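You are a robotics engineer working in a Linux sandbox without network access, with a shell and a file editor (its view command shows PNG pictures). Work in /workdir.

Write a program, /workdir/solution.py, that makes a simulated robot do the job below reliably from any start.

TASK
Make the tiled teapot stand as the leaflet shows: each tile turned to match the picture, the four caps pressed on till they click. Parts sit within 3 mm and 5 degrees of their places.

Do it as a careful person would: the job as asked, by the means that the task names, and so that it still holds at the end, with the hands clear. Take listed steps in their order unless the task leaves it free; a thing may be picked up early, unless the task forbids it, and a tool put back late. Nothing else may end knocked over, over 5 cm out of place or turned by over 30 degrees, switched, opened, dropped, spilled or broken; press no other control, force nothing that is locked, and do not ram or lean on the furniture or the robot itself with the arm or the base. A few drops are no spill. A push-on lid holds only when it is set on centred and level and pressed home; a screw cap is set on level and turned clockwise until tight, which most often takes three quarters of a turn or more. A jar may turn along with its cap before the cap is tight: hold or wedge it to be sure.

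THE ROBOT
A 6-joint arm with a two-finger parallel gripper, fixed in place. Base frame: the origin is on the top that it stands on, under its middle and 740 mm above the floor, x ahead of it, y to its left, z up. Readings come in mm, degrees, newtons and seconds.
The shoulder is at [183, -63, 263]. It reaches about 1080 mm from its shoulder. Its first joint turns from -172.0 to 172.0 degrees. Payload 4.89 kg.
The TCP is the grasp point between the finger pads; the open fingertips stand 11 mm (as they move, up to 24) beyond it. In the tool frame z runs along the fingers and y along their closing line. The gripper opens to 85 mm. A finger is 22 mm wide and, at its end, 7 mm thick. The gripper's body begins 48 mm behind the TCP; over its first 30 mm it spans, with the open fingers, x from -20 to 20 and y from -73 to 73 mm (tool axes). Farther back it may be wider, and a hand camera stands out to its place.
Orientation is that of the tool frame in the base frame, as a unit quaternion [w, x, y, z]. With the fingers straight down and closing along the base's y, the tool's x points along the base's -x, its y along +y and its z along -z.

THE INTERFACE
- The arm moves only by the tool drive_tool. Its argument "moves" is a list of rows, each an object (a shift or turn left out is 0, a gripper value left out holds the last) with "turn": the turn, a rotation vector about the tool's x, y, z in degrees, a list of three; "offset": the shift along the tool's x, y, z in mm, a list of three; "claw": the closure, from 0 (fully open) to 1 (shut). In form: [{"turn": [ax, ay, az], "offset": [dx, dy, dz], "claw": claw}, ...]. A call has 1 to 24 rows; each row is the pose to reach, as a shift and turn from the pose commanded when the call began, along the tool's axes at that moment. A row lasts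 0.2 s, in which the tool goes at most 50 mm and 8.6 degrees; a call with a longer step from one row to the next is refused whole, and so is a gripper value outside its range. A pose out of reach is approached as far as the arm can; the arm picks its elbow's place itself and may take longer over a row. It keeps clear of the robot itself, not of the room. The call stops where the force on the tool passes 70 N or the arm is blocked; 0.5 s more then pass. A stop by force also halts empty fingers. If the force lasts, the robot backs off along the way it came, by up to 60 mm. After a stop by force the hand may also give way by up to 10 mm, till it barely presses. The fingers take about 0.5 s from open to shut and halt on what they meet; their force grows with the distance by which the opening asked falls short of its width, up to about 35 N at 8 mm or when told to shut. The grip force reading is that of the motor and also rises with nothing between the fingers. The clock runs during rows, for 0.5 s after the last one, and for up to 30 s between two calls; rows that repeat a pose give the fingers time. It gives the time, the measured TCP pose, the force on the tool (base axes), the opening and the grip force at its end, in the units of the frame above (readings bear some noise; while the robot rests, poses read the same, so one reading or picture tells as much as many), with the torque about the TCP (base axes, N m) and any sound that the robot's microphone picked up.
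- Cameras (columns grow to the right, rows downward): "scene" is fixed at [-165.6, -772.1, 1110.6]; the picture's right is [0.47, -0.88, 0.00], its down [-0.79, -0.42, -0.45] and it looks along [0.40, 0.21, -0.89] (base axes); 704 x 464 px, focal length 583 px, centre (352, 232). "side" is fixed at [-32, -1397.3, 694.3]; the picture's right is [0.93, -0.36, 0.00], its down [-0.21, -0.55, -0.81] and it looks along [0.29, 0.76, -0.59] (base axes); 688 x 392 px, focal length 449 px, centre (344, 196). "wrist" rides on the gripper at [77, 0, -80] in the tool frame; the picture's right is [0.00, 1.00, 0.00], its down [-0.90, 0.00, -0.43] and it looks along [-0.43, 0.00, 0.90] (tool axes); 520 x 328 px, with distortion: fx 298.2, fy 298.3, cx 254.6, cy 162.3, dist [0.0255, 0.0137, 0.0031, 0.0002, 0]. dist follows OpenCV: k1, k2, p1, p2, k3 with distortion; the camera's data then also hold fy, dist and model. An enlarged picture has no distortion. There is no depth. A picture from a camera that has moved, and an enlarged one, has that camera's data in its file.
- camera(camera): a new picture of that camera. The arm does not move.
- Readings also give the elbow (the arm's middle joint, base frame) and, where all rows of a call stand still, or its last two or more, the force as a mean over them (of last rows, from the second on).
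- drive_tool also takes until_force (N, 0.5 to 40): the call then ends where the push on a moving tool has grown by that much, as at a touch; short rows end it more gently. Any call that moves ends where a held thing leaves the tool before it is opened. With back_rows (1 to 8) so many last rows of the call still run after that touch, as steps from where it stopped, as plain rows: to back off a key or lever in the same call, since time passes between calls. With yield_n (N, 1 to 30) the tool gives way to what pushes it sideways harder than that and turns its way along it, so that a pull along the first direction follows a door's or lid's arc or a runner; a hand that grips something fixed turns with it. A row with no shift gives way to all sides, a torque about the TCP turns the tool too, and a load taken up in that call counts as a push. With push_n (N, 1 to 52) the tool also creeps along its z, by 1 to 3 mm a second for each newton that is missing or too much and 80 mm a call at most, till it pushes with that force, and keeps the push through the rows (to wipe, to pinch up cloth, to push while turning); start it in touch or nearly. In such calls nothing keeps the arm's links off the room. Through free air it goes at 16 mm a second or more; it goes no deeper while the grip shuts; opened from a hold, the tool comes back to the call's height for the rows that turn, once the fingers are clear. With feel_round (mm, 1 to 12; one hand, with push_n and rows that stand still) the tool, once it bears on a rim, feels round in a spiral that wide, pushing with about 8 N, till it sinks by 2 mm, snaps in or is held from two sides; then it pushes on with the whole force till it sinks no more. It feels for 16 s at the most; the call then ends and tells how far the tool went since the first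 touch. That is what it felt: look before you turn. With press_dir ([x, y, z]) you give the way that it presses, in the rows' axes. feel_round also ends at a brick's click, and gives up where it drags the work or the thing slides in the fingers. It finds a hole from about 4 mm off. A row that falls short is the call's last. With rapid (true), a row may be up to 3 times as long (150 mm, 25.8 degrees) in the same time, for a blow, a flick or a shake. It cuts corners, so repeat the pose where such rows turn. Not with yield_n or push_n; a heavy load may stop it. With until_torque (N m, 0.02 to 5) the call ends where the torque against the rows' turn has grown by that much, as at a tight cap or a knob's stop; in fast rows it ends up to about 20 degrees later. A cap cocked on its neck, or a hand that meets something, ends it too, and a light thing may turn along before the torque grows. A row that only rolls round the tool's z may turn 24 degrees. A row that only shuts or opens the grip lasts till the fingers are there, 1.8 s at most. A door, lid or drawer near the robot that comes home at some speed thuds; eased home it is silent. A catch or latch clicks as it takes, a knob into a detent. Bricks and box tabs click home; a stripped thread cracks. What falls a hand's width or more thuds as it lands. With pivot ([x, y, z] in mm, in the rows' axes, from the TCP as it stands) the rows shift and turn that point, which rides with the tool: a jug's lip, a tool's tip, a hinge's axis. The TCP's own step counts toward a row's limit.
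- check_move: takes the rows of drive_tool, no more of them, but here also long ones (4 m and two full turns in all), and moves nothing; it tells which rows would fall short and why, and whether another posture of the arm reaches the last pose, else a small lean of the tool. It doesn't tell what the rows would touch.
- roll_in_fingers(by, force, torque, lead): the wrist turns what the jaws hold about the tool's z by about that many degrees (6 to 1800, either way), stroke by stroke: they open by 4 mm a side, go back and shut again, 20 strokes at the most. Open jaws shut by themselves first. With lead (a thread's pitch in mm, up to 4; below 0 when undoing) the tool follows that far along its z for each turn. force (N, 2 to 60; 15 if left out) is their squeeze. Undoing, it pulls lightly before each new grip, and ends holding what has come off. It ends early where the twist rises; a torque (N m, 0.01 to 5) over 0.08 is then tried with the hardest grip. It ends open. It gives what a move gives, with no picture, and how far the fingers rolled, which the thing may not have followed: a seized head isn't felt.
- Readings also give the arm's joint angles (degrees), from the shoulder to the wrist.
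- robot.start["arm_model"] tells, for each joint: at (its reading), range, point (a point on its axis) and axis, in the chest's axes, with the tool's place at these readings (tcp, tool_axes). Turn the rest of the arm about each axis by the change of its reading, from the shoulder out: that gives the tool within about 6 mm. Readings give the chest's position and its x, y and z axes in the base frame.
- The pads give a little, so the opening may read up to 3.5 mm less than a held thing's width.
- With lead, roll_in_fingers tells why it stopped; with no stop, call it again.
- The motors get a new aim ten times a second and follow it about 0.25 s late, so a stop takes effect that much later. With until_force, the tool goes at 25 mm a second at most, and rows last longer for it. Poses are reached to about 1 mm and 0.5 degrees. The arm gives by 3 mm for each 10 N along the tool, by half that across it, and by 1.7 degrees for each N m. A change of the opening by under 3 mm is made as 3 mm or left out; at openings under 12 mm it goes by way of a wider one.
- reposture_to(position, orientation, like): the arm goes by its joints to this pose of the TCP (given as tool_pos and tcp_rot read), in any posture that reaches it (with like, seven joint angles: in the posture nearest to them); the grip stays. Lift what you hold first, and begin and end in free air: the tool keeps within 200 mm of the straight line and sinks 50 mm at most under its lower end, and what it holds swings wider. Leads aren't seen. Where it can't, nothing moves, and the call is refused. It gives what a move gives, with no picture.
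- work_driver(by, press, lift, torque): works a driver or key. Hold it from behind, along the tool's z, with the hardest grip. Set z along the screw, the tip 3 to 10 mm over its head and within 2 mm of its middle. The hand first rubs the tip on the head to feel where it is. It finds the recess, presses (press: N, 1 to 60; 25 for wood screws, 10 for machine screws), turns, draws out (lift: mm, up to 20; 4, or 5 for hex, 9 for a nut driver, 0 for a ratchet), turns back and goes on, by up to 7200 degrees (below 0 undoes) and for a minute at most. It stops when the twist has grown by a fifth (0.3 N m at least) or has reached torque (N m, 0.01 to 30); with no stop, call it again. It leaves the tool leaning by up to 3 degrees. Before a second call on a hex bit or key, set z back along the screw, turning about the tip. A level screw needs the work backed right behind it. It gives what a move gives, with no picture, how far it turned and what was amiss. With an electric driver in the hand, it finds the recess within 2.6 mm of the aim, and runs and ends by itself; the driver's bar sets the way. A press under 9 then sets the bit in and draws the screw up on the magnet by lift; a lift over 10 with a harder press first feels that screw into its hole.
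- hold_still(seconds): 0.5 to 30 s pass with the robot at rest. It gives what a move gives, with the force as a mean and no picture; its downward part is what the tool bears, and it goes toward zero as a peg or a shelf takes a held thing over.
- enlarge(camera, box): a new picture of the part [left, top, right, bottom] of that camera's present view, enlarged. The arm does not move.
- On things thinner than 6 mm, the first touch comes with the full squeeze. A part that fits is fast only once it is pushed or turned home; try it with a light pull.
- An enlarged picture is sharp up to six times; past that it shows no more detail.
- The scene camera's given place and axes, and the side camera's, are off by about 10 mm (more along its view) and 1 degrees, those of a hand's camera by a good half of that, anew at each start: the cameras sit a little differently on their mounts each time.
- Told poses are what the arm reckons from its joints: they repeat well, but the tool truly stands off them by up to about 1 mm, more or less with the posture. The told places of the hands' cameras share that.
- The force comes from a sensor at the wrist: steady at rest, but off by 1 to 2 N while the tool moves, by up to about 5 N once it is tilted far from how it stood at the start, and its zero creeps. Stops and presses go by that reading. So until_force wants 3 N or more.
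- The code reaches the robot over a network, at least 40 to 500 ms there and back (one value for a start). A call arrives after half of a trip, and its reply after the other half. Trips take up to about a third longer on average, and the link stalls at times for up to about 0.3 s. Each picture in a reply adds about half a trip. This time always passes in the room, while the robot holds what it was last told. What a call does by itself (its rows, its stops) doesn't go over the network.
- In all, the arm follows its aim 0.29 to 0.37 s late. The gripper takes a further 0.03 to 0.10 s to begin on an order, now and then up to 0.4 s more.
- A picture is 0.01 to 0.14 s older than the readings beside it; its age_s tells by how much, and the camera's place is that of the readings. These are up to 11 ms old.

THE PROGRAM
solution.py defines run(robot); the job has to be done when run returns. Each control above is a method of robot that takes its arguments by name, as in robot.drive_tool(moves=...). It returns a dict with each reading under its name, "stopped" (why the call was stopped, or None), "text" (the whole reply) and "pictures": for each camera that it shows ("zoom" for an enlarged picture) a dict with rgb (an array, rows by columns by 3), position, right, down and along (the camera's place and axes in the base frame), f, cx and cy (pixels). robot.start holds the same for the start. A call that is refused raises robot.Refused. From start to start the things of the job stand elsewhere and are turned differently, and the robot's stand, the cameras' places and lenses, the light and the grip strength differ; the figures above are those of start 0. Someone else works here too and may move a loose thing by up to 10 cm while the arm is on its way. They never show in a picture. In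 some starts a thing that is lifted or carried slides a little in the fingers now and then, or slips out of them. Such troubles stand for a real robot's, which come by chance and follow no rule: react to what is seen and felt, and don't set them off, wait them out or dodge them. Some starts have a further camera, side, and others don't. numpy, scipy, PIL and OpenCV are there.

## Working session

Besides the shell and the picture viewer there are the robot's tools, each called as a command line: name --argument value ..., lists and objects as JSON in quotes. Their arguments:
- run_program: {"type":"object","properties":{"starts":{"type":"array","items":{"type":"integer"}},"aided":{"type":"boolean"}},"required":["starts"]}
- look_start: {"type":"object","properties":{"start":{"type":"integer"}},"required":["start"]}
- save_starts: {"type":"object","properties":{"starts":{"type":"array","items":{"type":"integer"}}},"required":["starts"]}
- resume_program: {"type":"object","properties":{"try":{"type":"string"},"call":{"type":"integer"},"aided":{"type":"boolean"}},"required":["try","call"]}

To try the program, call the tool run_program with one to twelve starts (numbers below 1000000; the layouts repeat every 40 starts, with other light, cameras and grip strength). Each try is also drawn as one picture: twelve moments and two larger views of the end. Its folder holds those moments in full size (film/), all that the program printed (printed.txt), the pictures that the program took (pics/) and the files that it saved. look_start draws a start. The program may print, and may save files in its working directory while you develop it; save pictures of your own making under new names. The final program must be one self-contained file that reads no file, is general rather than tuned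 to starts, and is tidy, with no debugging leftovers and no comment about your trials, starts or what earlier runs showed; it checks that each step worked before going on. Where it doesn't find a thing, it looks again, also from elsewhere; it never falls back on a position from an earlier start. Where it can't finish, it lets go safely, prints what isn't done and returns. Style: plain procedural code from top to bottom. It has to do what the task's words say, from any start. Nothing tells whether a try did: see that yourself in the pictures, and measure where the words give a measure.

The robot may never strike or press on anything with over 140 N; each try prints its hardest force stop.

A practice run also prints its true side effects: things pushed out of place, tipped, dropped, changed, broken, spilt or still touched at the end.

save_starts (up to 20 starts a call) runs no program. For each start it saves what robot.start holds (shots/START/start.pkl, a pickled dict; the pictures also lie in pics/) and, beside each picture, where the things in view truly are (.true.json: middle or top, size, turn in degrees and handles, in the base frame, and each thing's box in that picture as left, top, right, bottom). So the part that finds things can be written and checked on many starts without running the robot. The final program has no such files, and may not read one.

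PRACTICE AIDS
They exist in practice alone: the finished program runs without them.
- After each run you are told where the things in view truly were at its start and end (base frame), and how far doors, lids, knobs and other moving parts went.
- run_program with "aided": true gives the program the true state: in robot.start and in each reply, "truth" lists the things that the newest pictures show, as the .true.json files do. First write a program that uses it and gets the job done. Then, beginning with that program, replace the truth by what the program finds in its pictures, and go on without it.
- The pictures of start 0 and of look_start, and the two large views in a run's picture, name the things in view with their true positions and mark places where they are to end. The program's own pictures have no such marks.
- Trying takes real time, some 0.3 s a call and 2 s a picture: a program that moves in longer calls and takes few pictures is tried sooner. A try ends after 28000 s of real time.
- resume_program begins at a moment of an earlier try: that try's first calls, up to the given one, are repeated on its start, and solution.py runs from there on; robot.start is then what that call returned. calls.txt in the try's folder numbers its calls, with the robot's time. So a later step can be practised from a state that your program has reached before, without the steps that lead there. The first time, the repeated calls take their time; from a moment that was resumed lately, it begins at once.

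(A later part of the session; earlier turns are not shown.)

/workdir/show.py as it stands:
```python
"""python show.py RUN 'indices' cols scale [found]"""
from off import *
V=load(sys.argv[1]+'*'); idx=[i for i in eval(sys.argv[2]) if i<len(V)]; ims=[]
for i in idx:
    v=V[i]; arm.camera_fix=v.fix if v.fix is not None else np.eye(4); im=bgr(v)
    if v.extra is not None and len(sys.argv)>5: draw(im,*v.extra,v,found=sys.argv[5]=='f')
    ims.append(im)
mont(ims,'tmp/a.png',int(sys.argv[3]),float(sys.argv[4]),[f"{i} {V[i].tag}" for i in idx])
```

```bash
cd /workdir && cat src/6_handle.py src/7_main.py; cat src/dev.py build.sh
```

```text
# ---------------------------------------------------------------- picking up and setting down

def lying_frame(kind, T):
    """The frame of a loose part that has the most upright of its axes for z."""
    if kind == "cap":
        T = pose(*T[:3, 3], rz=bearing(T[:2, 2])) @ pose(ry=tilt(T))
        turns = [pose(ry=angle) for angle in (0, -90, 180)]
    else:
        turns = [pose(rx=angle) for angle in (0, 90, 180, 270)]
    frame = min((T @ turn for turn in turns), key=tilt)
    return pose(*T[:3, 3], rz=heading(frame)) if tilt(frame) < (8 if kind == "cap" else 2) else frame


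def grasp_pose(kind, T, frame, pitch):
    """The tool pose that grips a part at T across the y axis of a frame on it, and the width."""
    half = np.abs((inv(frame) @ T)[:3, :3]).round() @ half_size(kind)
    if kind == "cap":
        half = np.where(np.abs((inv(frame) @ T)[:3, 2]) > 0.7, CAP_HALF, half_size(kind)[0])
    # A rail that is not a lower one is held by its top alone.
    below = 6 - half[2] if kind == "rail" and tilt(T) > 45 else half[2] - 2
    slope = np.radians(abs(pitch))
    aside = 11 * np.cos(slope)
    if kind == "cap" and pitch:
        aside = min(aside, (below * np.cos(slope) - 1) / np.sin(slope))
    low_corner = np.array([-11 * np.sign(pitch), 0, tip_reach(2 * half[1])])
    # A rail is held so far off its middle that the camera sees one of its ends.
    along = 93 - (arm.camera_mount @ arm.camera_fix)[0, 3] if kind == "rail" else 0
    grasp = frame @ pose(along - aside * np.sign(pitch), 0, -below, rx=180) @ pose(ry=pitch) @ pose(*-low_corner)
    too_low = max(0, 1.5 - fingertips(grasp, 2 * half[1])[:, 2].min())
    return pose(*frame[:3, 2] * too_low / frame[2, 2]) @ grasp, 2 * half[1]


def fingertips(T, width):
    """The outer corners of the fingertips, opened a little from this width."""
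    return apply(T, box_corners((-11, -width / 2 - 10, tip_reach(width)), (11, width / 2 + 10, tip_reach(width))))


def edge_map(kind, T, view):
    """Where a view shows edges of things other than the part at T."""
    scale = project(view, T[:3, 3])[1]
    shades = cv2.GaussianBlur(np.log(view.rgb + 15), (0, 0), 0.6 * scale)
    steepness = length(np.dstack(np.gradient(shades, axis=(0, 1)))) * scale
    bare = SimpleNamespace(**{**vars(view), "clear": view.clear.copy()})
    for corner in box_corners((-1.5, -1.5, 0), (1.5, 1.5, 0)):
        hide(bare, shell(kind, T) + corner)
    return np.float32(steepness > 0.13) * bare.clear


def clutter(frame, width, views, edge_maps):
    """The share of the ground under the open fingers that is crossed by edges of other things."""
    across = width / 2 + np.arange(1, 14)
    ground = apply(frame, np.dstack(np.meshgrid(np.arange(-13, 14), np.r_[across, -across], 0)))
    return np.mean([sample(edges, project(view, ground)[0]) for view, edges in zip(views, edge_maps)])


def seats(place, grip, width):
    """The poses in the base's frame in which a part that is held like this can be put in."""
    found = []
    for turn in range(0, 360, place.symmetry):
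        seat = place.pose @ pose(rz=turn)
        T = pose(*place.entry) @ seat @ inv(grip)
        if tilt(T) > 135 and (place.closing is None or abs(T[place.closing, 1]) > 0.9):
            found.append((abs(wrap(yaw_and_lean(room.base @ T)[0] - present_yaw())), turn, seat, room.base @ T))
    for _, _, seat, T in sorted(found):
        if hand_height(T) > 3 and all(can_be_at(T @ pose(rz=turn), width + 10) for turn in (-3, 3)):
            yield seat


def grasp_plans(place, T, views):
    """Ways to grip a part, the best first: the tool pose, the width, and how the tool has
    to stand to set the part down. The last item tells if it can go straight to its place."""
    kind, frame = place.kind, lying_frame(place.kind, T)
    edge_maps = [edge_map(kind, T, view) for view in views]
    turn_over = upset(T, place) > 50
    on_side = abs(tilt(T) - 90) < 45
    plans = []
    for turn in range(0, 360, 180 if kind == "rail" or on_side else 15 if kind == "cap" else 90):
        turned = frame @ pose(rz=turn)
        cost = 200 * clutter(turned, grasp_pose(kind, T, turned, 0)[1], views, edge_maps)
        cost += 150 * sum(apart(T, other) < 10 and abs(turned[:3, 1] @ other[:3, 1]) > 0.9 for other in room.blocked)
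        cost += abs(wrap(heading(turned) - present_yaw())) / 40
        for pitch in (0, 10, -10, 20, -20, 30, -30, 40, 50):
            grasp, width = grasp_pose(kind, T, turned, pitch)
            tight = max(0, 15 - hand_room(grasp, width + 9))
            plans.append((cost + tight + abs(pitch) + 100, grasp, width, pose(ry=pitch), False))
            if not turn_over:
                plans.append((cost + tight + abs(pitch), grasp, width, pose(ry=pitch), True))
            elif pitch == (50 if kind == "cap" else 0):
                for stance in [pose(ry=-33)] if kind == "cap" else [pose(rx=50), pose(rx=-50)]:
                    if upset(pose(rx=180) @ stance @ inv(grasp) @ T, place) < upset(T, place) - 30:
                        plans.append((cost + tight, grasp, width, stance, False))
    for cost, grasp, width, stance, direct in sorted(plans, key=lambda plan: plan[0]):
        if hand_height(grasp) > 2 and can_be_at(grasp, width + 9):
            if not direct or next(seats(place, inv(grasp) @ T, width), None) is not None:
                log("plan cost", cost, "yaw", yaw_and_lean(grasp)[0], "lean", 180 - tilt(grasp), "stance", numbers(stance)[3:], direct, "room", hand_room(grasp, width + 9))  # DEV
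                yield grasp, width, stance, direct


def hold(width):
    """Drives the fingers to this opening and waits for them."""
    move([arm.aim], width)


def measure_held():
    """Measures how the part sits in the fingers now; it may have slid, or be gone."""
    DEV.tag = "held"  # DEV
    held = arm.held
    if arm.width < held.width - 5:
        raise Trouble(f"the {held.kind} has slipped out of the fingers")
    slack = {"rail": (4, 0.1, 0.1, 0.1, 0.15, 0.1), "cap": (2, 2, 0.1, 0.5, 0.5, 0)}.get(held.kind, (4, 4, 4, 6, 6, 6))
    view = take_view(shell(held.kind, arm.tool @ held.grip), 10, of_held=True)
    expected = arm.tool @ held.grip
    for reach in (2.5, 6, 12):
        T, quality = measure(held.kind, expected, [view], reach, np.multiply(slack, reach / 2.5))
        log("held", numbers(inv(arm.tool) @ T @ inv(expected) @ arm.tool)[3:], (inv(arm.tool) @ T)[:3, 3] - held.grip[:3, 3], "at", (inv(arm.tool) @ T)[:3, 3], "q", quality, "w", arm.width); dev_mark(held.kind, T)  # DEV
        if quality > 0.65:
            held.grip = inv(arm.tool) @ T
            return
    raise Trouble(f"the {held.kind} does not sit well in the fingers")


def pick_up(place, T, views):
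    """Picks up the part at T. Returns whether it is held so that it can go to its place."""
    kind, up = place.kind, lying_frame(place.kind, T)[:3, 2]
    for grasp, width, stance, direct in grasp_plans(place, T, views):
        if travel(pose(*45 * up) @ grasp, width + 9, [grasp]):
            break
    else:
        raise Trouble(f"the {kind} is out of the hand's reach")

    DEV.tag = "pregrasp"  # DEV
    now, quality = measure(kind, T, [take_view(shell(kind, T), 10)], 3, (2, 2, 0.5, 0.3, 0.3, 1))
    log("pregrasp", numbers(inv(T) @ now), quality); dev_mark(kind, now)  # DEV
    if quality < 0.5 or apart(now, T) > 2.5:
        raise Trouble(f"the {kind} is no longer where it was seen")
    grasp = pose(*(now - T)[:2, 3]) @ grasp
    move(line(arm.aim, pose(*18 * up) @ grasp, step=15))
    if feel_towards(grasp, step=3) > 1:
        room.blocked.append(grasp)
        move(line(arm.aim, pose(*30 * up) @ grasp, step=15))
        raise Trouble(f"the fingers met something on their way round the {kind}")

    hold(max(0, width - 14))
    log("gripped", arm.width, "of", width, "force", arm.force, numbers(inv(grasp) @ arm.tool))  # DEV
    if not -4.5 < arm.width - width < 2:
        hold(width + 9)
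        raise Trouble(f"the fingers missed the {kind}")
    grip = inv(arm.tool) @ now
    arm.held = SimpleNamespace(kind=kind, width=width, stance=stance, grip=pose(y=-grip[1, 3]) @ grip)
    room.hints = [hint for hint in room.hints if not covers(kind, T, hint.pose[:3, 3], 8)]
    move(line(arm.aim, pose(*40 * up) @ arm.aim, step=14))
    measure_held()
    return direct


def release(way=UP):
    """Opens the fingers just enough and draws them away."""
    held, arm.held = arm.held, None
    hold(held.width + 6)
    move(line(arm.aim, pose(*30 * way) @ arm.aim, step=10))


def set_down():
    """Sets the held part down on the bare table, to be picked up anew."""
    held = arm.held
    middle = free_spot(60 if held.kind in TILES else 125)
    for yaw in yaws_near(present_yaw()):
        T = downward(middle, yaw) @ held.stance
        T = pose(*middle - (T @ held.grip)[:3, 3]) @ T
        T = pose(z=-np.r_[shell(held.kind, T @ held.grip), fingertips(T, held.width)][:, 2].min()) @ T
        if hand_height(T) > -20 and hand_room(T, held.width) > 20 and travel(pose(z=15) @ T, None, [T]):
            break
    else:
        raise Trouble("the free place on the table is out of reach")
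    feel_towards(pose(z=-6) @ T, 4)
    log("set down", arm.tool[2, 3] - T[2, 3], numbers(arm.tool @ held.grip)[:3], tilt(arm.tool @ held.grip))  # DEV
    add_hint(held.kind, at_height(arm.tool @ held.grip, 8), 1.5)
    release(-T[:3, 2])


def fetch(place):
    """Gets a part for a place into the hand, by way of the bare table if it lies badly."""
    for _ in range(6):
        if pick_up(place, *find_part(place)):
            return
        set_down()
    raise Trouble(f"no {place.kind} could be turned the right way up")


# ---------------------------------------------------------------- putting parts in

def check_base():
    """Looks whether the base still stands where it did, and finds it anew if not."""
    views = corner_views(square_yaw())
    T, quality = measure("base", room.base, views, 3, (2, 2, 0, 0, 0, 1))
    log("base check", numbers(inv(room.base) @ T)[[0, 1, 5]], quality); dev_mark("base", T)  # DEV
    if quality < 0.5:
        find_base_and_leaflet(survey())
        measure_base(8)
    elif length(shell("base", T) - shell("base", room.base)).max() > 1.2:
        measure_base(4)


def line_up(goal, lift):
    """Holds the part this high over its goal, approaching anew if the arm lands badly."""
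    grip = arm.held.grip
    T = pose(z=lift) @ goal @ inv(grip)
    ends = np.outer((-1, 1), half_size(arm.held.kind) * (1, 1, 0))
    for attempt in range(3):
        move([pose(2, 2, 3) @ T @ pose(rz=1.2 + 0.1 * attempt), T, T])
        off = (apply(arm.tool @ grip, ends) - apply(goal, ends))[:, :2]
        if length(off).max() < 0.65:
            break
    log("lined up", attempt, off.ravel())  # DEV


def lower(place, goal):
    """Lowers the held part to its goal, feeling round for the pins if it bears on them."""
    def height():
        log("lowered", numbers(inv(goal) @ arm.tool @ arm.held.grip), "F", arm.force, arm.reply["wrist_torque"])  # DEV
        return (arm.tool @ arm.held.grip - goal)[2, 3]

    line_up(goal, place.lift)
    feel_towards(pose(z=-place.lift - (0 if place.entry[2] else 2.5)) @ arm.aim)
    home = 6 if place.kind == "cap" else place.lift / 4
    for width in () if place.kind in TILES else (2.5, 2, 4):
        if height() > home:
            push_down(8, feel_round=width)
    if height() < -1:
        move([pose(z=-height()) @ arm.aim])
    return height() < home


def slot_middle(place):
    """How far the middle of the gap that a tile goes into lies off its place, along y."""
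    sides = [other.seen[1, 3] + np.sign(place.pose[1, 3] - other.pose[1, 3]) * half_size(other.kind)[1]
             for other in room.places if other.seen is not None
             and 1 < abs(other.pose[1, 3] - place.pose[1, 3]) < 50
             and abs(other.pose[0, 3] - place.pose[0, 3]) < half_size(other.kind)[0]]
    return np.mean(sides) - place.pose[1, 3] if place.kind in TILES and len(sides) == 2 else 0.0


def put_in(place):
    """Lowers the held part into its place and lets go of it there."""
    check_base()
    for attempt, dy in enumerate((0, 0.6, -0.6, 0, 1.1, -1.1) if place.kind in TILES else (0, 0, 0, 0)):
        if attempt == 3:
            measure_base(3)
        for seat in seats(place, arm.held.grip, arm.held.width):
            home = room.base @ pose(y=dy + slot_middle(place)) @ seat
            goal = pose(*room.base[:3, :3] @ place.entry) @ home
            T = goal @ inv(arm.held.grip)
            if travel(pose(z=place.lift + 12) @ T, None, [T]):
                break
        else:
            raise Trouble(f"the arm cannot bring the {place.kind} to its place like this")
        measure_held()
        if lower(place, goal):
            if place.kind == "border tile" and place.entry[0]:
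                move([pose(z=1) @ arm.aim])
                feel_towards(pose(*(home - goal)[:2, 3]) @ arm.aim)
            release()
            return
        move(line(arm.aim, pose(z=12) @ arm.aim, step=6))
    raise Trouble(f"the {place.kind} does not go into its place")


def fingertips_to(point, yaws):
    """Brings the shut fingertips to a point in the base's frame."""
    for yaw in sorted(heading(room.base) + np.array(yaws), key=lambda yaw: abs(wrap(yaw - present_yaw()))):
        T = downward(apply(room.base, point) + tip_reach(0) * UP, yaw)
        if travel(T, 0, [pose(z=-20) @ T]):
            return
    raise Trouble("the fingertips cannot get to the stand")


def measure_placed(place, views):
    """The pose in the base's frame at which the views show the part in a place, or None."""
    slack = {"rail": (0.3, 0.1, 4, 0.3, 3, 0.05), "cap": (0.3, 0.3, 3, 1, 1, 0)}.get(place.kind, (5, 5, 0.2, 1, 1, 4))
    guesses = [room.base @ pose(x) @ place.pose for x in np.unique(np.linspace(0, place.entry[0], 3))]
    T, quality = max((measure(place.kind, T, views, 4, slack) for T in guesses), key=lambda fit: fit[1])
    log("placed", place.kind, (inv(room.base) @ T - place.pose)[:3, 3], numbers(inv(room.base @ place.pose) @ T)[3:], "q", quality); dev_mark(place.kind, T)  # DEV
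    return inv(room.base) @ T if quality > (0.6 if place.kind in TILES else 0.5) else None


def look_at_placed(place):
    """Looks closely at the part in a place. Returns its pose in the base's frame, or None."""
    DEV.tag = "placed"  # DEV
    home = room.base @ place.pose
    yaw = present_yaw() if place.kind in TILES else bearing((home - room.base)[:2, 3])
    for turn in (0, 50, -50):
        if look_at(home[:3, 3], 190, yaws_near(yaw + turn)):
            seen = measure_placed(place, [take_view(shell(place.kind, home), 18)])
            if seen is not None:
                return seen
    return None


def sits_well(place, seen, tolerance=2.4):
    off = numbers(inv(place.pose) @ seen)
    return length(off[:3]) < tolerance and length(off[3:]) < 4


def sticks_out(seen, place):
    """Whether a tile is in the way of an upper rail that is still to come."""
    return any(other.kind == "rail" and other.seen is None
               and (shell(place.kind, seen)[:, 0] * np.sign(other.pose[0, 3])).max() > 72.7 for other in room.places)


def push_tile_in(place, seen):
    """Pushes a tile along the lower rails, from its outer side, up to its place."""
    out = np.sign(place.pose[0, 3])
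    start = seen[0, 3] + out * (TILE_HALF + FINGER_HALF + 3)
    fingertips_to((start, seen[1, 3], 38), (0, 180))
    if feel_towards(pose(z=-19) @ arm.aim, step=4) > 2:
        raise Trouble("the fingertips met something beside the tile")
    way = (out * (71.9 + FINGER_HALF) - start) * room.base[:3, 0]
    short = feel_towards(pose(*way) @ arm.aim, 8, 3)
    log("pushed, short", short, arm.force, (inv(room.base) @ arm.tool)[:3, 3])  # DEV
    move([pose(*-4 * unit(way)) @ arm.aim, pose(*-4 * unit(way) + 25 * UP) @ arm.aim])


def press_rail(place):
    """Presses a rail down at both ends, till it is felt to lie on what is under it."""
    for end in (-60, 60):
        fingertips_to(apply(place.pose, (end, 0, 0)) + 18 * UP, heading(place.pose) + np.array([0, 180]))
        feel_towards(pose(z=-18) @ arm.aim, 12)
        log("rail top", tip_height())  # DEV
        move([pose(z=20) @ arm.aim])


def press_cap(place):
    """Presses a cap down on its pin, harder and harder, till it clicks."""
    for _ in range(2):
        if arm.clicks:
            return
        fingertips_to(place.pose[:3, 3] + 22 * UP, range(0, 360, 45))
        if not 5 < feel_towards(pose(z=-22) @ arm.aim, 4) < 12:
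            raise Trouble("the cap is not felt on its pin")
        log("cap top", tip_height(), arm.force)  # DEV
        for force in (18, 30, 42, 52):
            if not arm.clicks:
                push_down(force)
                log("pressed", force, tip_height(), arm.force)  # DEV
        move(line(arm.aim, pose(z=45) @ arm.aim, step=10))
    if not arm.clicks:
        raise Trouble("the cap does not click")


def settle(place):
    """Brings the part that is in a place fully home, and makes sure that it is."""
    place.seen = None
    add_hint(place.kind, room.base @ place.pose, 3)
    if place.kind == "cap":
        press_cap(place)
    for _ in range(4):
        seen = look_at_placed(place)
        if seen is None:
            break
        if place.kind in TILES and sticks_out(seen, place) and sits_well(place, seen, 25):
            push_tile_in(place, seen)
        elif place.kind == "rail" and shell("rail", seen)[:, 2].max() > 29.7:
            press_rail(place)
        elif sits_well(place, seen):
            place.seen = seen
            room.hints = [hint for hint in room.hints if apart(hint.pose, room.base @ seen) > 10]
            return
        else:
            break
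    raise Trouble(f"the {place.kind} does not sit in its place")


def review():
    """Looks over the tiles and rails that are in, and settles any that has shifted."""
    DEV.tag = "review"  # DEV
    views = [take_view(shell("base", room.base)) for yaw in square_yaw() + np.array([0, 180])
             if look_at(apply(room.base, 27 * UP), 250, yaws_near(yaw))]
    for place in room.places:
        if place.seen is not None and place.kind != "cap":
            seen = measure_placed(place, views)
            if seen is None or not sits_well(place, seen) or place.kind in TILES and sticks_out(seen, place):
                settle(place)


# ---------------------------------------------------------------- the job

def leaflet_places():
    """The parts' places in the base's frame, in the leaflet's order.

    A part is let go of at its place plus entry, after coming straight down by lift.
    closing is the axis along which there is room for the fingers.
    """
    def place(kind, T, symmetry, lift, closing=None, entry=(0, 0, 0)):
        return SimpleNamespace(kind=kind, pose=T, symmetry=symmetry, lift=lift, closing=closing,
                               entry=np.array(entry, float), seen=None)

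    rail_z, tile_z, cap_z = BASE_TOP + 7, BASE_TOP + TILE_THICK / 2, BASE_TOP + 14 + CAP_HALF
    places = [place("rail", pose(0, y, rail_z), 180, 27) for y in (-PIN_AT, PIN_AT)]
    places.append(place("flower tile", pose(z=tile_z), 90, 18))
    for turn, out in ((90, 0), (270, 0), (0, 1), (180, -1)):
        places.append(place("border tile", pose(rz=turn) @ pose(TILE_PITCH, 0, tile_z), 360, 18,
                            abs(out), (3 * out, 0, 0)))
    for turn, out in ((0, 1), (90, -1), (180, -1), (270, 1)):
        places.append(place("corner tile", pose(rz=turn) @ pose(TILE_PITCH, TILE_PITCH, tile_z), 360, 18,
                            0, (18 * out, 0, 0)))
    places += [place("rail", pose(x, 0, rail_z, rz=90) @ pose(rx=180), 180, 14, entry=(0, 0, 6.5))
               for x in (-PIN_AT, PIN_AT)]
    return places + [place("cap", pose(rz=turn) @ pose(PIN_AT, PIN_AT, cap_z), 15, 13) for turn in range(0, 360, 90)]


def begin(robot):
    """Takes in the first readings. The scene camera is aimed at the middle of the work area."""
    start = robot.start
    arm.robot, arm.chest, arm.held = robot, start["chest position"], None
    arm.model = {name: np.array(value, float) for name, value in start["arm_model"].items()}
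    arm.clicks, arm.adrift = 0, False
    note(start)
    arm.aim, arm.camera_fix = arm.tool, np.eye(4)
    arm.lens = as_view(start["pictures"]["wrist"])
    arm.camera_mount, arm.pictures = inv(arm.tool) @ arm.lens.told, 1
    eye, along = (np.array(start["pictures"]["scene"][key]) for key in ("position", "along"))
    room.middle = eye - along * eye[2] / along[2]
    room.leaflet, room.plan, room.surveys, room.hints, room.blocked = None, None, 0, [], []
    room.places = leaflet_places()


def let_go():
    """Ends a step that went wrong with an empty hand."""
    if arm.held and arm.width < arm.held.width - 5:
        add_hint(arm.held.kind, at_height(arm.tool @ arm.held.grip, 10), 3)
        arm.held = None
    if arm.held:
        set_down()


def next_step():
    """Does the next thing that the leaflet asks for. Returns False when nothing is left."""
    let_go()
    if room.plan is None:
        views = survey()
        find_base_and_leaflet(views)
        calibrate()
        gather_hints(views)
    place = next((place for place in room.places if place.seen is None), None)
    log("=====", place and place.kind, place and place.pose[:2, 3], dev_state())  # DEV
    if place is None or place.entry[2]:     # the tiles have to be right before an upper rail goes on
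        review()
    if place is not None:
        fetch(place)
        arm.clicks = 0
        put_in(place)
        settle(place)
    return place is not None


def withdraw(start):
    """Takes the empty hand well clear of the stand."""
    try:
        let_go()
        if not travel(start, OPEN):
            look_at(room.middle, 430, yaws_near(present_yaw()))
    except (Trouble, arm.robot.Refused) as trouble:
        print(f"Not done: taking the hand away, as {trouble}.")


def run(robot):
    robot = DevRobot(robot)  # DEV
    begin(robot)
    start, failures, busy = arm.tool, 0, True
    dev_begin(robot)  # DEV
    while busy and failures < 8 and room.surveys < 12:
        try:
            busy, failures = next_step(), 0
        except (Trouble, robot.Refused) as trouble:
            failures += 1
            print(f"A step failed: {trouble}.")
            log("TROUBLE", trouble)  # DEV
        finally:  # DEV
            dev_save()  # DEV
    withdraw(start)
    missing = [place.kind for place in room.places if place.seen is None]
    print("Not done: " + ", ".join(missing or ["the last check"]) if busy else "The stand is finished.")
import pickle, time, os
DEV = SimpleNamespace(shots=[], t0=time.time(), tag="", truth=None, file=None if os.environ.get("OFFLINE") else open("log.txt", "w"))
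def log(*a):
    np.set_printoptions(precision=2, suppress=True, linewidth=200)
    print("[%4.0f|%3d]" % (getattr(arm, "reply", {}).get("time_s", 0), len(DEV.shots)), *[round(float(x), 2) if isinstance(x, (float, np.floating)) else x for x in a], file=DEV.file, flush=True)
def dev_note(reply):
    known = ("time_s", "tool_pos", "tcp_rot", "ft_force", "wrist_torque", "grip_width", "grasp_force", "joint angles", "elbow", "joints allow", "chest ")
    extra = [l for l in reply["text"].split("\n") if not l.startswith(known) and "as much as was asked" not in l and "mean" not in l]
    if extra: log("   !!", " | ".join(extra)[:300])
def dev_shot(reply):
    p = dict(reply["pictures"]["zoom"]); p.pop("rgb"); p["jpg"] = cv2.imencode(".jpg", reply["pictures"]["zoom"]["rgb"][:, :, ::-1], [cv2.IMWRITE_JPEG_QUALITY, 95, cv2.IMWRITE_JPEG_SAMPLING_FACTOR, cv2.IMWRITE_JPEG_SAMPLING_FACTOR_444])[1]
    p.update(T=arm.tool, aim=arm.aim, width=arm.width, tag=DEV.tag, truth=reply.get("truth"), fix=getattr(arm, "camera_fix", None), gains=getattr(room, "gains", None)); DEV.shots.append(p)
def dev_save():
    pickle.dump(DEV.shots, open("shots.pkl", "wb"))
def dev_truth(kind, T):
    tr = [t for t in (DEV.shots[-1].get("truth") or []) if kind in t["name"]] if DEV.shots else []
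    if not tr: return ""
    t = min(tr, key=lambda t: length(t["centre"] - T[:3, 3]))
    return "| truth off %s yaw %s tilt %s" % (np.round(T[:3, 3] - t["centre"], 1), t.get("yaw"), t.get("tilt"))
def dev_mark(kind, T):
    if DEV.shots: DEV.shots[-1]["extra"] = (kind, T)
class DevRobot:
    def __init__(self, robot): self.robot, self.calls = robot, 0
    def __getattr__(self, name):
        thing = getattr(self.robot, name)
        if name in ("start", "Refused"): return thing
        def call(**kw):
            self.calls += 1
            return thing(**kw)
        return call
def dev_state():
    a = {k: v for k, v in vars(arm).items() if k not in ("robot", "reply", "lens")}
    a["lens"] = SimpleNamespace(**{k: v for k, v in vars(arm.lens).items() if k not in ("rgb", "light", "clear")})
    r = {k: v for k, v in vars(room).items() if k != "plan"}
    if not os.path.exists("plan.pkl"): pickle.dump(room.plan, open("plan.pkl", "wb"))
    DEV.states[arm.robot.calls] = pickle.dumps((a, r)); pickle.dump(DEV.states, open("states.pkl", "wb"))
    return "call %d" % arm.robot.calls
DEV.states = {}
def dev_resume(robot, run, call):
    a, r = pickle.loads(pickle.load(open(f"/workdir/runs/{run}/states.pkl", "rb"))[call])
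    vars(arm).update(a); vars(room).update(r); room.plan = pickle.load(open(f"/workdir/runs/{run}/plan.pkl", "rb"))
    arm.robot = DevRobot(robot); arm.robot.calls = call; note(arm.robot.hold_still(seconds=0.5))
def tip_height(): return arm.tool[2, 3] - tip_reach(0)
DEV.resume = None
def dev_begin(robot):
    if DEV.resume: dev_resume(robot.robot, *DEV.resume)
_begin = begin
def begin(robot):
    if DEV.resume:
        robot = SimpleNamespace(start=pickle.load(open("/workdir/shots/%d/start.pkl" % (int(DEV.resume[0].split("start")[1]) % 40), "rb")))
    _begin(robot)
#!/bin/bash
# ./build.sh dev [extra] | final
cd /workdir
if [ "$1" = final ]; then cat src/[0-9]_*.py | grep -v '# DEV$' > solution.py; else cat src/[0-9]_*.py src/dev.py $2 > solution.py; fi
python -m py_compile solution.py && wc -l solution.py
```

```bash
cd /workdir && cat runs/014_start0/printed.txt | cut -c1-200 | tail -30; grep -v -e 'check:' -e lies runs/014_start0/log.txt | cut -c1-190 | tail -90
```

```text
  File "solution.py", line 1448, in run
    busy, failures = next_step(), 0
                     ~~~~~~~~~^^
  File "solution.py", line 1424, in next_step
    fetch(place)
    ~~~~~^^^^^^^
  File "solution.py", line 1159, in fetch
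    if pick_up(place, *find_part(place)):
                       ~~~~~~~~~^^^^^^^
  File "solution.py", line 940, in find_part
    found = examine(place.kind, hint)
  File "solution.py", line 911, in examine
    T, quality = measure_loose(kind, rough, views)
                 ~~~~~~~~~~~~~^^^^^^^^^^^^^^^^^^^^
  File "solution.py", line 889, in measure_loose
    fits = [measure(kind, rough @ lie, views, 6, slack) for lie, slack in ways_to_lie(kind)]
            ~~~~~~~^^^^^^^^^^^^^^^^^^^^^^^^^^^^^^^^^^^^
  File "solution.py", line 629, in measure
    edge_sets = [find_edges(kind, T @ pose(*change[:6]), view, stage) for view in views]
                 ~~~~~~~~~~^^^^^^^^^^^^^^^^^^^^^^^^^^^^^^^^^^^^^^^^^^
  File "solution.py", line 592, in find_edges
    light = sum(sample(soft, track + 2 * k * step * along[:, None]) for k in range(-2, 3))
  File "solution.py", line 592, in <genexpr>
    light = sum(sample(soft, track + 2 * k * step * along[:, None]) for k in range(-2, 3))
                ~~~~~~^^^^^^^^^^^^^^^^^^^^^^^^^^^^^^^^^^^^^^^^^^^^^
  File "solution.py", line 535, in sample
    return cv2.remap(image, pixels.astype(np.float32), None, cv2.INTER_LINEAR, borderMode=cv2.BORDER_REPLICATE)
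           ~~~~~~~~~^^^^^^^^^^^^^^^^^^^^^^^^^^^^^^^^^^^^^^^^^^^^^^^^^^^^^^^^^^^^^^^^^^^^^^^^^^^^^^^^^^^^^^^^^^^
cv2.error: OpenCV(4.12.0) /io/opencv/modules/imgproc/src/imgwarp.cpp:1703: error: (-215:Assertion failed) !_map1.empty() in function 'remap'

[ 317| 50] anchor [ 0.45  0.35  0.22 -0.22 -0.13  0.17]
[ 318| 50] anchored [ 0.54  0.39  0.22 -0.22 -0.13  0.27]
[ 318| 51] examine rail [  32.44 -719.77   10.  ] 3.0 [(1.0, 2)]
[ 322| 53]    -> [  31.34 -725.15    7.3 ] yaw 27.25 tilt 0.14 q 0.92 | truth off [ 0.3 -0.2  0.3] yaw 27.0 tilt 0
[ 322| 53] plan cost 2.82 yaw 27.25 lean 0.0 stance [0. 0. 0.] True room 371.84
[ 327| 54] pregrasp [-0.05 -0.06 -0.46 -0.08  0.08  0.02] 0.96
[ 333| 54] gripped 18.0 of 18.0 force [-0.3  0.2  0.1] [ 0.38 -0.34 -0.19 -0.08 -0.14  0.07]
[ 335| 55] held [ 0.   -0.04  0.01] [0.51 0.01 0.  ] at [-8.03  0.01 19.78] q 1.0 w 18.0
[ 340| 56] base check [0. 0. 0.] 0.0
[ 400| 70] base [(0.99, 0.6)] [ 150.96 -457.32    0.      0.      0.     44.31]
[ 400| 70] leaflet [(0.89, 0.42), (0.79, 0.12)] [ 495.34 -576.75    6.      0.      0.      1.34]
[ 419| 73]    !! stopped in row 5: the held thing left the tool; the commanded pose is now the measured one
[ 419| 73] TROUBLE the arm stopped on its way: stopped in row 5: the held thing left the tool; the commanded pose is now the measured one
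[ 419| 73] ===== rail [  0. -82.] call 249
[ 424| 73] anchor [ 0.06  0.65 -0.16  0.09  0.07  0.07]
[ 425| 73] anchored [ 0.03  0.56 -0.16  0.09  0.07  0.07]
[ 425| 74] examine rail [ 112.98 -505.64   10.  ] 3.0 [(0.93, 28)]
[ 429| 76]    -> [  94.48 -497.88   34.09] yaw 145.16 tilt 8.0 q 0.96 | truth off [0.5 0.1 0.1] yaw 145.0 tilt 8
[ 429| 76] plan cost 22.66 yaw -34.82 lean 8.0 stance [0. 0. 0.] True room 261.28
[ 434| 77] pregrasp [-0.22  0.54 -0.27  0.08  0.05  0.03] 0.92
[ 440| 77] gripped 18.0 of 18.0 force [ 0.6  0.3 -0.3] [ 0.55 -0.12  0.1   0.09  0.01  0.04]
[ 442| 78] held [ 0.   -0.11 -0.01] [ 0.07 -0.    0.03] at [-8.62 -0.   19.33] q 1.0 w 18.0
[ 446| 79] base check [ 0.49 -0.   -0.04] 0.97
[ 451| 80] held [ 0.   -0.12  0.04] [0.09 0.04 0.03] at [-8.53  0.04 19.36] q 0.94 w 18.0
[ 453| 80] lined up 0 [ 0.25 -0.14 -0.28  0.31]
[ 455| 80] lowered [-0.48  0.21 21.64 -0.09 -0.22 -0.22] F [ 0.4  1.1 -0.2] [-0.09, -0.01, 0.04]
[ 459| 80]    !! the tool went since the first touch: [0.0, 0.1, -21.5] | stopped in row 6: it sank and bears again, or is held from two sides; the commanded pose is now the measured one
[ 459| 80] lowered [-0.63  0.43  0.24  0.17 -0.2  -0.22] F [-0.1  1.   0.6] [0.0, -0.05, 0.03]
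[ 459| 80] lowered [-0.63  0.43  0.24  0.17 -0.2  -0.22] F [-0.1  1.   0.6] [0.0, -0.05, 0.03]
[ 459| 80] lowered [-0.63  0.43  0.24  0.17 -0.2  -0.22] F [-0.1  1.   0.6] [0.0, -0.05, 0.03]
[ 459| 80] lowered [-0.63  0.43  0.24  0.17 -0.2  -0.22] F [-0.1  1.   0.6] [0.0, -0.05, 0.03]
[ 467| 80] anchor [-0.08  0.31 -0.07 -0.21  0.09 -0.04]
[ 468| 80] anchored [-0.08  0.31 -0.07 -0.21  0.09 -0.04]
[ 468| 81] placed rail [ 0.06 -0.1  -1.1 ] [-0.07  0.67 -0.01] q 0.83
[ 468| 81] ===== rail [ 0. 82.] call 280
[ 473| 82] examine rail [ 266.63 -842.53   14.  ] 0.99 [(0.98, 2)]
[ 477| 84]    -> [ 267.91 -841.04   16.05] yaw 87.43 tilt 0.39 q 0.97 | truth off [-0.1 -0.   0.1] yaw -93.0 tilt 0
[ 477| 84] plan cost 2.24 yaw -92.57 lean 0.0 stance [0. 0. 0.] True room 197.87
[ 488| 85] pregrasp [-0.62 -0.09  0.09  0.08 -0.2  -0.15] 0.84
[ 494| 85] gripped 18.0 of 18.0 force [ 0.3  0.3 -0.3] [-0.04 -0.2  -0.14 -0.08 -0.08 -0.14]
[ 496| 86] held [-0.    0.04 -0.16] [-0.31 -0.06 -0.01] at [-8.42 -0.06 19.15] q 0.68 w 18.0
[ 500| 87] base check [ 0.37 -0.57 -0.21] 0.72
[ 504| 88] held [ 0.02 -0.1   0.  ] [-0.11  0.07  0.03] at [-8.53  0.01 19.18] q 0.95 w 18.0
[ 506| 88] lined up 0 [-0.08  0.13  0.01  0.05]
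[ 508| 88] lowered [ 0.39  0.02 21.46 -0.01 -0.05 -0.04] F [ 0.5  0.7 -0.8] [-0.06, 0.06, 0.01]
[ 516| 88]    !! the tool went since the first touch: [0.1, 1.1, -0.1] | stopped in row 6: it sank and bears again, or is held from two sides; the commanded pose is now the measured one
[ 516| 88] lowered [ 0.93  0.3  -0.08 -0.64  0.21 -0.14] F [ 0.1 -0.2 -0.9] [-0.04, 0.05, 0.03]
[ 516| 88] lowered [ 0.93  0.3  -0.08 -0.64  0.21 -0.14] F [ 0.1 -0.2 -0.9] [-0.04, 0.05, 0.03]
[ 516| 88] lowered [ 0.93  0.3  -0.08 -0.64  0.21 -0.14] F [ 0.1 -0.2 -0.9] [-0.04, 0.05, 0.03]
[ 516| 88] lowered [ 0.93  0.3  -0.08 -0.64  0.21 -0.14] F [ 0.1 -0.2 -0.9] [-0.04, 0.05, 0.03]
[ 524| 88] anchor [ 0.34  0.4   0.12  0.11 -0.04 -0.04]
[ 525| 88] anchored [ 0.34  0.4   0.12  0.11 -0.04 -0.04]
[ 525| 89] placed rail [ 0.51  0.04 -0.54] [ 0.03 -0.36  0.02] q 0.81
[ 525| 89] ===== flower tile [0. 0.] call 311
[ 530| 90] examine flower tile [ 320.17 -346.83   20.  ] 0.87 []
[ 535| 91] examine flower tile [ 320.17 -346.83   20.  ] 0.87 [(0.81, 88)]
[ 539| 93]    -> [ 283.09 -269.26   15.84] yaw 75.41 tilt 0.24 q 0.95 | truth off [ 0.1 -0.3 -0.2] yaw 165.0 tilt 0
[ 539| 93] plan cost 0.28 yaw -104.59 lean 0.0 stance [0. 0. 0.] True room 79.73
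[ 542| 94] pregrasp [ 0.25 -0.01 -0.04 -0.02 -0.04 -0.02] 0.94
[ 548| 94] gripped 48.0 of 47.44 force [ 0.2  0.9 -0.9] [ 0.25  0.21 -0.28 -0.07  0.09 -0.05]
[ 550| 95] held [ 0.01 -0.34 -0.05] [-0.11  0.02 -0.32] at [-0.39  0.02 16.78] q 0.94 w 48.0
[ 554| 96] base check [ 0.47  0.11 -0.16] 0.94
[ 557| 97] held [ 0. -0.  0.] [-0.02  0.02  0.02] at [-0.4   0.04 16.8 ] q 0.94 w 48.0
[ 560| 97] lined up 0 [-0.46 -0.45 -0.24 -0.45]
[ 563| 97] lowered [-0.42 -0.08  0.6   0.05 -0.18 -0.19] F [ 0.2  0.5 -0.4] [-0.12, 0.06, -0.01]
[ 563| 97] lowered [-0.42 -0.08  0.6   0.05 -0.18 -0.19] F [ 0.2  0.5 -0.4] [-0.12, 0.06, -0.01]
[ 569| 98] placed flower tile [-0.79 -0.32  0.01] [-0.06  0.08 -0.12] q 0.94
[ 569| 98] ===== border tile [ 0. 48.] call 342
[ 573| 99] examine border tile [ 285.67 -188.39   20.  ] 0.94 [(0.92, 85), (0.7, 26), (0.69, 109), (0.68, 56), (0.67, 74), (0.66, 31), (0.65, 66)]
[ 577|101]    -> [ 307.38 -108.69   16.  ] yaw -112.15 tilt 0.23 q 1.0 | truth off [-0.6  0.3  0. ] yaw -22.0 tilt 0
[ 577|101] plan cost 4.47 yaw -112.15 lean 0.0 stance [0. 0. 0.] True room 79.63
[ 577|101] plan cost 7.79 yaw 67.85 lean 0.0 stance [0. 0. 0.] True room 79.63
[ 577|101] plan cost 14.47 yaw -112.15 lean 10.0 stance [ 0. 10.  0.] True room 85.34
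[ 577|101] plan cost 14.47 yaw -112.15 lean 10.0 stance [  0. -10.   0.] True room 73.91
[ 577|101] plan cost 17.79 yaw 67.85 lean 10.0 stance [ 0. 10.  0.] True room 73.91
[ 577|101] plan cost 17.79 yaw 67.85 lean 10.0 stance [  0. -10.   0.] True room 85.34
[ 577|101] plan cost 24.47 yaw -112.15 lean 20.0 stance [ 0. 20.  0.] True room 90.88
[ 577|101] plan cost 27.79 yaw 67.85 lean 20.0 stance [  0. -20.   0.] True room 90.88
[ 577|101] plan cost 34.47 yaw -112.15 lean 30.0 stance [ 0. 30.  0.] True room 95.74
[ 589|102] pregrasp [-0.17 -0.34 -0.09 -0.    0.01 -0.02] 1.0
[ 594|102] gripped 48.0 of 47.44 force [0.8 3.5 4.3] [-0.35 -0.28  0.07  0.06 -0.03  0.16]
[ 596|103] held [-0.09 -0.49  0.07] [-0.17  0.06 -0.1 ] at [-0.35  0.06 22.06] q 1.0 w 48.0
[ 602|104] base check [ 0.45  0.04 -0.12] 0.92
[ 608|105] held [-0.05 -0.02 -0.03] [-0.    0.01  0.02] at [-0.35  0.08 22.08] q 0.99 w 48.0
[ 610|105] lined up 0 [-0.   -0.5  -0.   -0.48]
[ 613|105] lowered [-0.21  0.49  0.16 -0.24 -0.   -0.01] F [ 2.1  0.7 -0.6] [-0.03, 0.26, 0.19]
[ 613|105] lowered [-0.21  0.49  0.16 -0.24 -0.   -0.01] F [ 2.1  0.7 -0.6] [-0.03, 0.26, 0.19]
[ 620|106] placed border tile [-0.73  0.08 -0.  ] [0.03 0.04 0.02] q 0.91
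[ 620|106] ===== border tile [ -0. -48.] call 386
[ 625|107] examine border tile [ 219.69 -174.     20.  ] 0.94 [(0.68, 92), (0.68, 122), (0.67, 47), (0.66, 13), (0.65, 72), (0.63, 77), (0.6, 35)]
```

View /workdir/runs/014_start0/film.png

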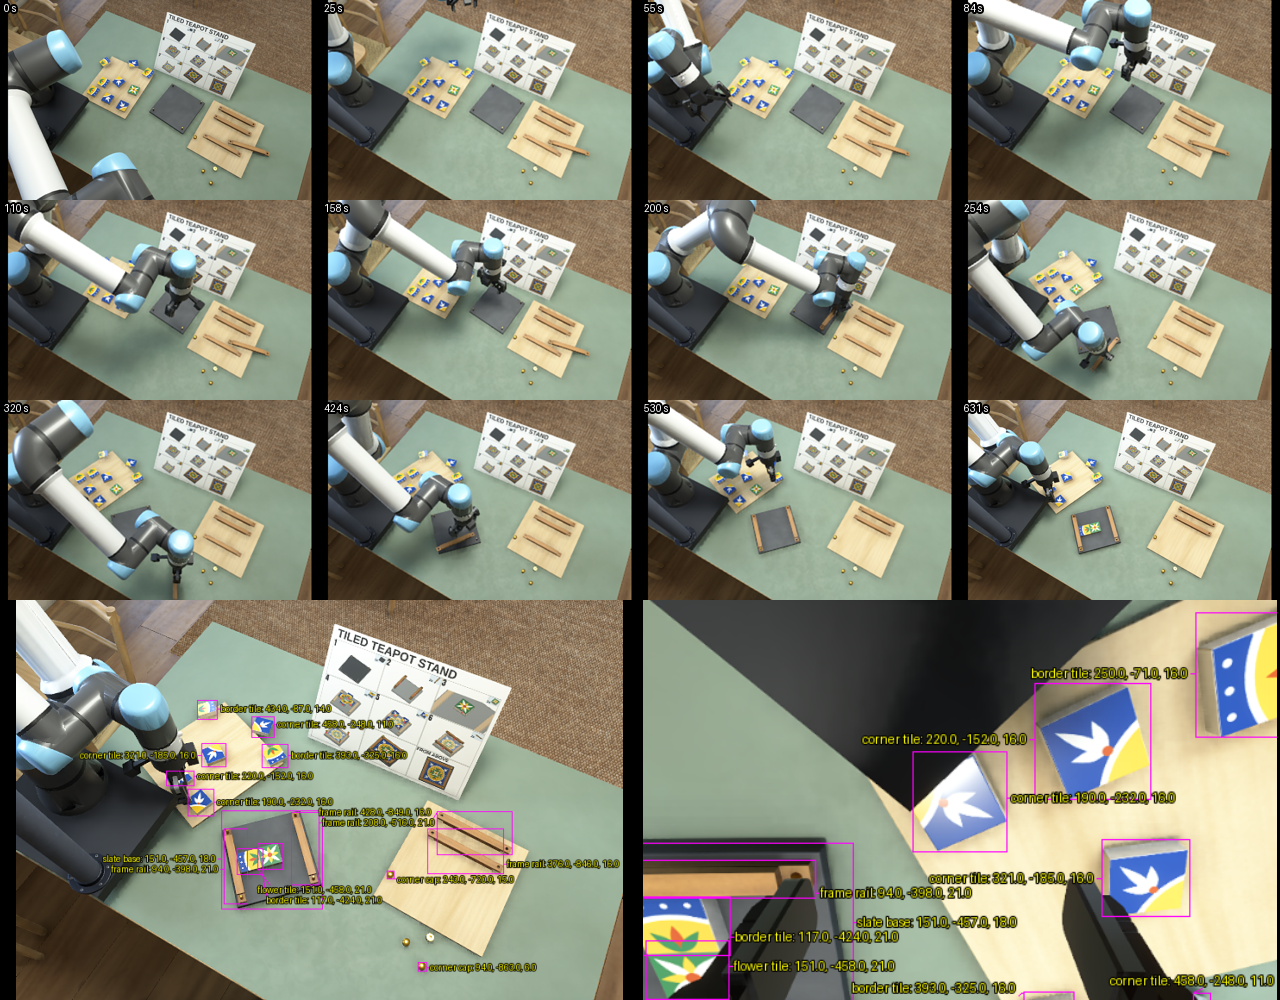

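```bash
cd /workdir && grep -v -e 'check:' -e lies runs/014_start0/log.txt | cut -c1-220 | awk -F'[][|]' '$2+0>170 && $2+0<320'
```

```text
[ 172| 30] pregrasp [ 0.07 -0.27 -0.47 -0.02  0.04 -0.1 ] 0.85
[ 178| 30] gripped 18.0 of 18.0 force [0.  0.5 0.4] [-0.53 -0.14 -0.24 -0.02  0.07  0.07]
[ 180| 31] held [ 0.01 -0.    0.01] [-0.16  0.04 -0.  ] at [-7.64  0.04 26.42] q 0.76 w 18.0
[ 184| 32] base check [ 0.29  0.43 -0.02] 0.93
[ 190| 33] held [-0.04  0.17 -0.14] [-1.3   0.04  0.44] at [-8.93  0.08 26.86] q 0.35 w 18.0
[ 190| 33] held [-0.14  1.46 -0.49] [-0.4   0.17 -0.05] at [-8.04  0.21 26.37] q 0.71 w 18.0
[ 194| 33] lined up 1 [ 0.26 -0.4   0.26 -0.26]
[ 196| 33] lowered [ 0.25 -0.49 22.43 -0.25  0.27  0.05] F [0.4 0.7 1.6] [0.0, 0.12, 0.06]
[ 200| 33]    !! the tool went since the first touch: [-1.2, 0.8, -5.5] | stopped in row 6: it sank and bears again, or is held from two sides; the commanded pose is now the measured one
[ 200| 33] lowered [-1.75 -0.13 17.41 -0.83  1.2  -0.91] F [1.  0.  0.4] [0.0, 0.05, 0.07]
[ 206| 33]    !! the tool went since the first touch: [-1.3, -0.1, -7.1] | stopped in row 6: it sank and bears again, or is held from two sides; the commanded pose is now the measured one
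[ 206| 33] lowered [-3.17 -0.35 10.22 -0.85  1.9  -1.38] F [1.6 1.  0.5] [-0.08, 0.11, 0.12]
[ 213| 33]    !! the tool went since the first touch: [-5.0, 4.6, -0.4] | stopped in row 6: it sank and bears again, or is held from two sides; the commanded pose is now the measured one
[ 213| 33] lowered [-8.64  3.02  9.85 -1.09  1.98 -0.17] F [ 1.4 -1.5 -0.1] [0.04, 0.24, -0.1]
[ 213| 33] lowered [-8.64  3.02  9.85 -1.09  1.98 -0.17] F [ 1.4 -1.5 -0.1] [0.04, 0.24, -0.1]
[ 217| 33] anchor [-0.41 -0.04 -0.21 -0.26  0.17 -0.19]
[ 218| 33] anchored [-0.38 -0.14 -0.12 -0.26  0.17 -0.19]
[ 218| 34] held [-0.04 -0.08 -0.08] [-3.03 -0.15  1.16] at [-11.07   0.06  27.54] q 0.26 w 18.7
[ 218| 34] held [ 0.14 -0.66  0.39] [-3.69 -0.79  1.34] at [-11.72  -0.58  27.71] q 0.41 w 18.7
[ 218| 34] held [ 0.31 -1.99  0.39] [-4.81 -0.73  2.17] at [-12.85  -0.52  28.54] q 0.49 w 18.7
[ 218| 34] TROUBLE the rail does not sit well in the fingers
[ 223| 34] anchor [ 0.29  1.33 -2.1  -0.79  0.17  0.56]
[ 224| 34] anchored [ 0.19  1.35 -2.1  -0.79  0.17  0.56]
[ 228| 36] free spot [  71.52 -556.89    0.  ] 0.1 0.02 0.09
[ 231| 36] anchor [-3.18  2.79 -3.8  -0.02 -0.08  0.57]
[ 232| 36] anchored [-3.15  2.79 -3.7  -0.02 -0.08  0.57]
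[ 234| 36] set down 20.66 [  68.73 -559.8    29.19] 0.92
[ 238| 36] ===== rail [  0. -82.] call 128
[ 243| 36] anchor [-1.87 -2.07  2.6   0.15 -0.17  0.61]
[ 244| 36] anchored [ 0.02  0.59 -0.5   0.23 -0.26  0.13]
[ 244| 37] examine rail [  68.73 -559.8     8.  ] 1.5 [(1.0, 6)]
[ 248| 39]    -> [  69.63 -558.06   16.71] yaw 169.6 tilt 5.44 q 0.9 | truth off [0.6 0.9 0.7] yaw 169.0 tilt 8
[ 248| 39] plan cost 20.97 yaw 169.62 lean 5.44 stance [0. 0. 0.] True room 300.31
[ 254| 40] pregrasp [-0.04  0.51  0.27 -0.08  0.05 -0.42] 0.71
[ 260| 40] gripped 18.0 of 18.0 force [0.4 0.4 0.7] [-0.18  0.2  -0.33  0.16  0.04 -0.05]
[ 261| 41] held [-0.01  0.06 -0.26] [ 0.13 -0.2  -0.03] at [-7.94 -0.2  19.14] q 0.75 w 18.0
[ 265| 42] base check [0. 0. 0.] 0.0
[ 312| 50]    !! heard: thud | stopped in row 9: the held thing left the tool; the commanded pose is now the measured one
[ 312| 50] TROUBLE the arm stopped on its way: stopped in row 9: the held thing left the tool; the commanded pose is now the measured one
[ 312| 50] ===== rail [  0. -82.] call 175
[ 317| 50] anchor [ 0.45  0.35  0.22 -0.22 -0.13  0.17]
[ 318| 50] anchored [ 0.54  0.39  0.22 -0.22 -0.13  0.27]
[ 318| 51] examine rail [  32.44 -719.77   10.  ] 3.0 [(1.0, 2)]
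```

```bash
cd /workdir && grep -v -e 'check:' -e lies runs/014_start0/log.txt | cut -c1-220 | awk -F'[][|]' '$2+0>100 && $2+0<172'; python show.py 014_start0 '28 29 30 32 33 34' 2 1.2 m
```

```text
[ 135| 26] calibrated [ 341.1  -580.64    0.      0.      0.     -7.5 ] 0.88 [  3.81  -4.18 -11.74  -0.05   0.48  -0.15] 12
[ 135| 26] calibrated [ 341.15 -580.57    0.      0.      0.     -7.47] 0.9 [  3.76  -4.12 -11.74  -0.05   0.48  -0.15] 4
[ 135| 26] ===== rail [  0. -82.] call 83
[ 162| 27] examine rail [ 312.27 -949.05   14.  ] 0.99 [(0.98, 2)]
[ 166| 29]    -> [ 312.75 -949.11   16.18] yaw 99.2 tilt 0.39 q 0.92 | truth off [-0.3 -0.1  0.2] yaw -81.0 tilt 0
[ 166| 29] plan cost 22.26 yaw 99.2 lean 20.0 stance [  0. -20.   0.] True room 187.45Traceback (most recent call last):
  File "/workdir/show.py", line 3, in <module>
    V=load(sys.argv[1]+'*'); idx=[i for i in eval(sys.argv[2]) if i<len(V)]; ims=[]
                                             ~~~~^^^^^^^^^^^^^
  File "<string>", line 1
    28 29 30 32 33 34
       ^^
SyntaxError: invalid syntax
```

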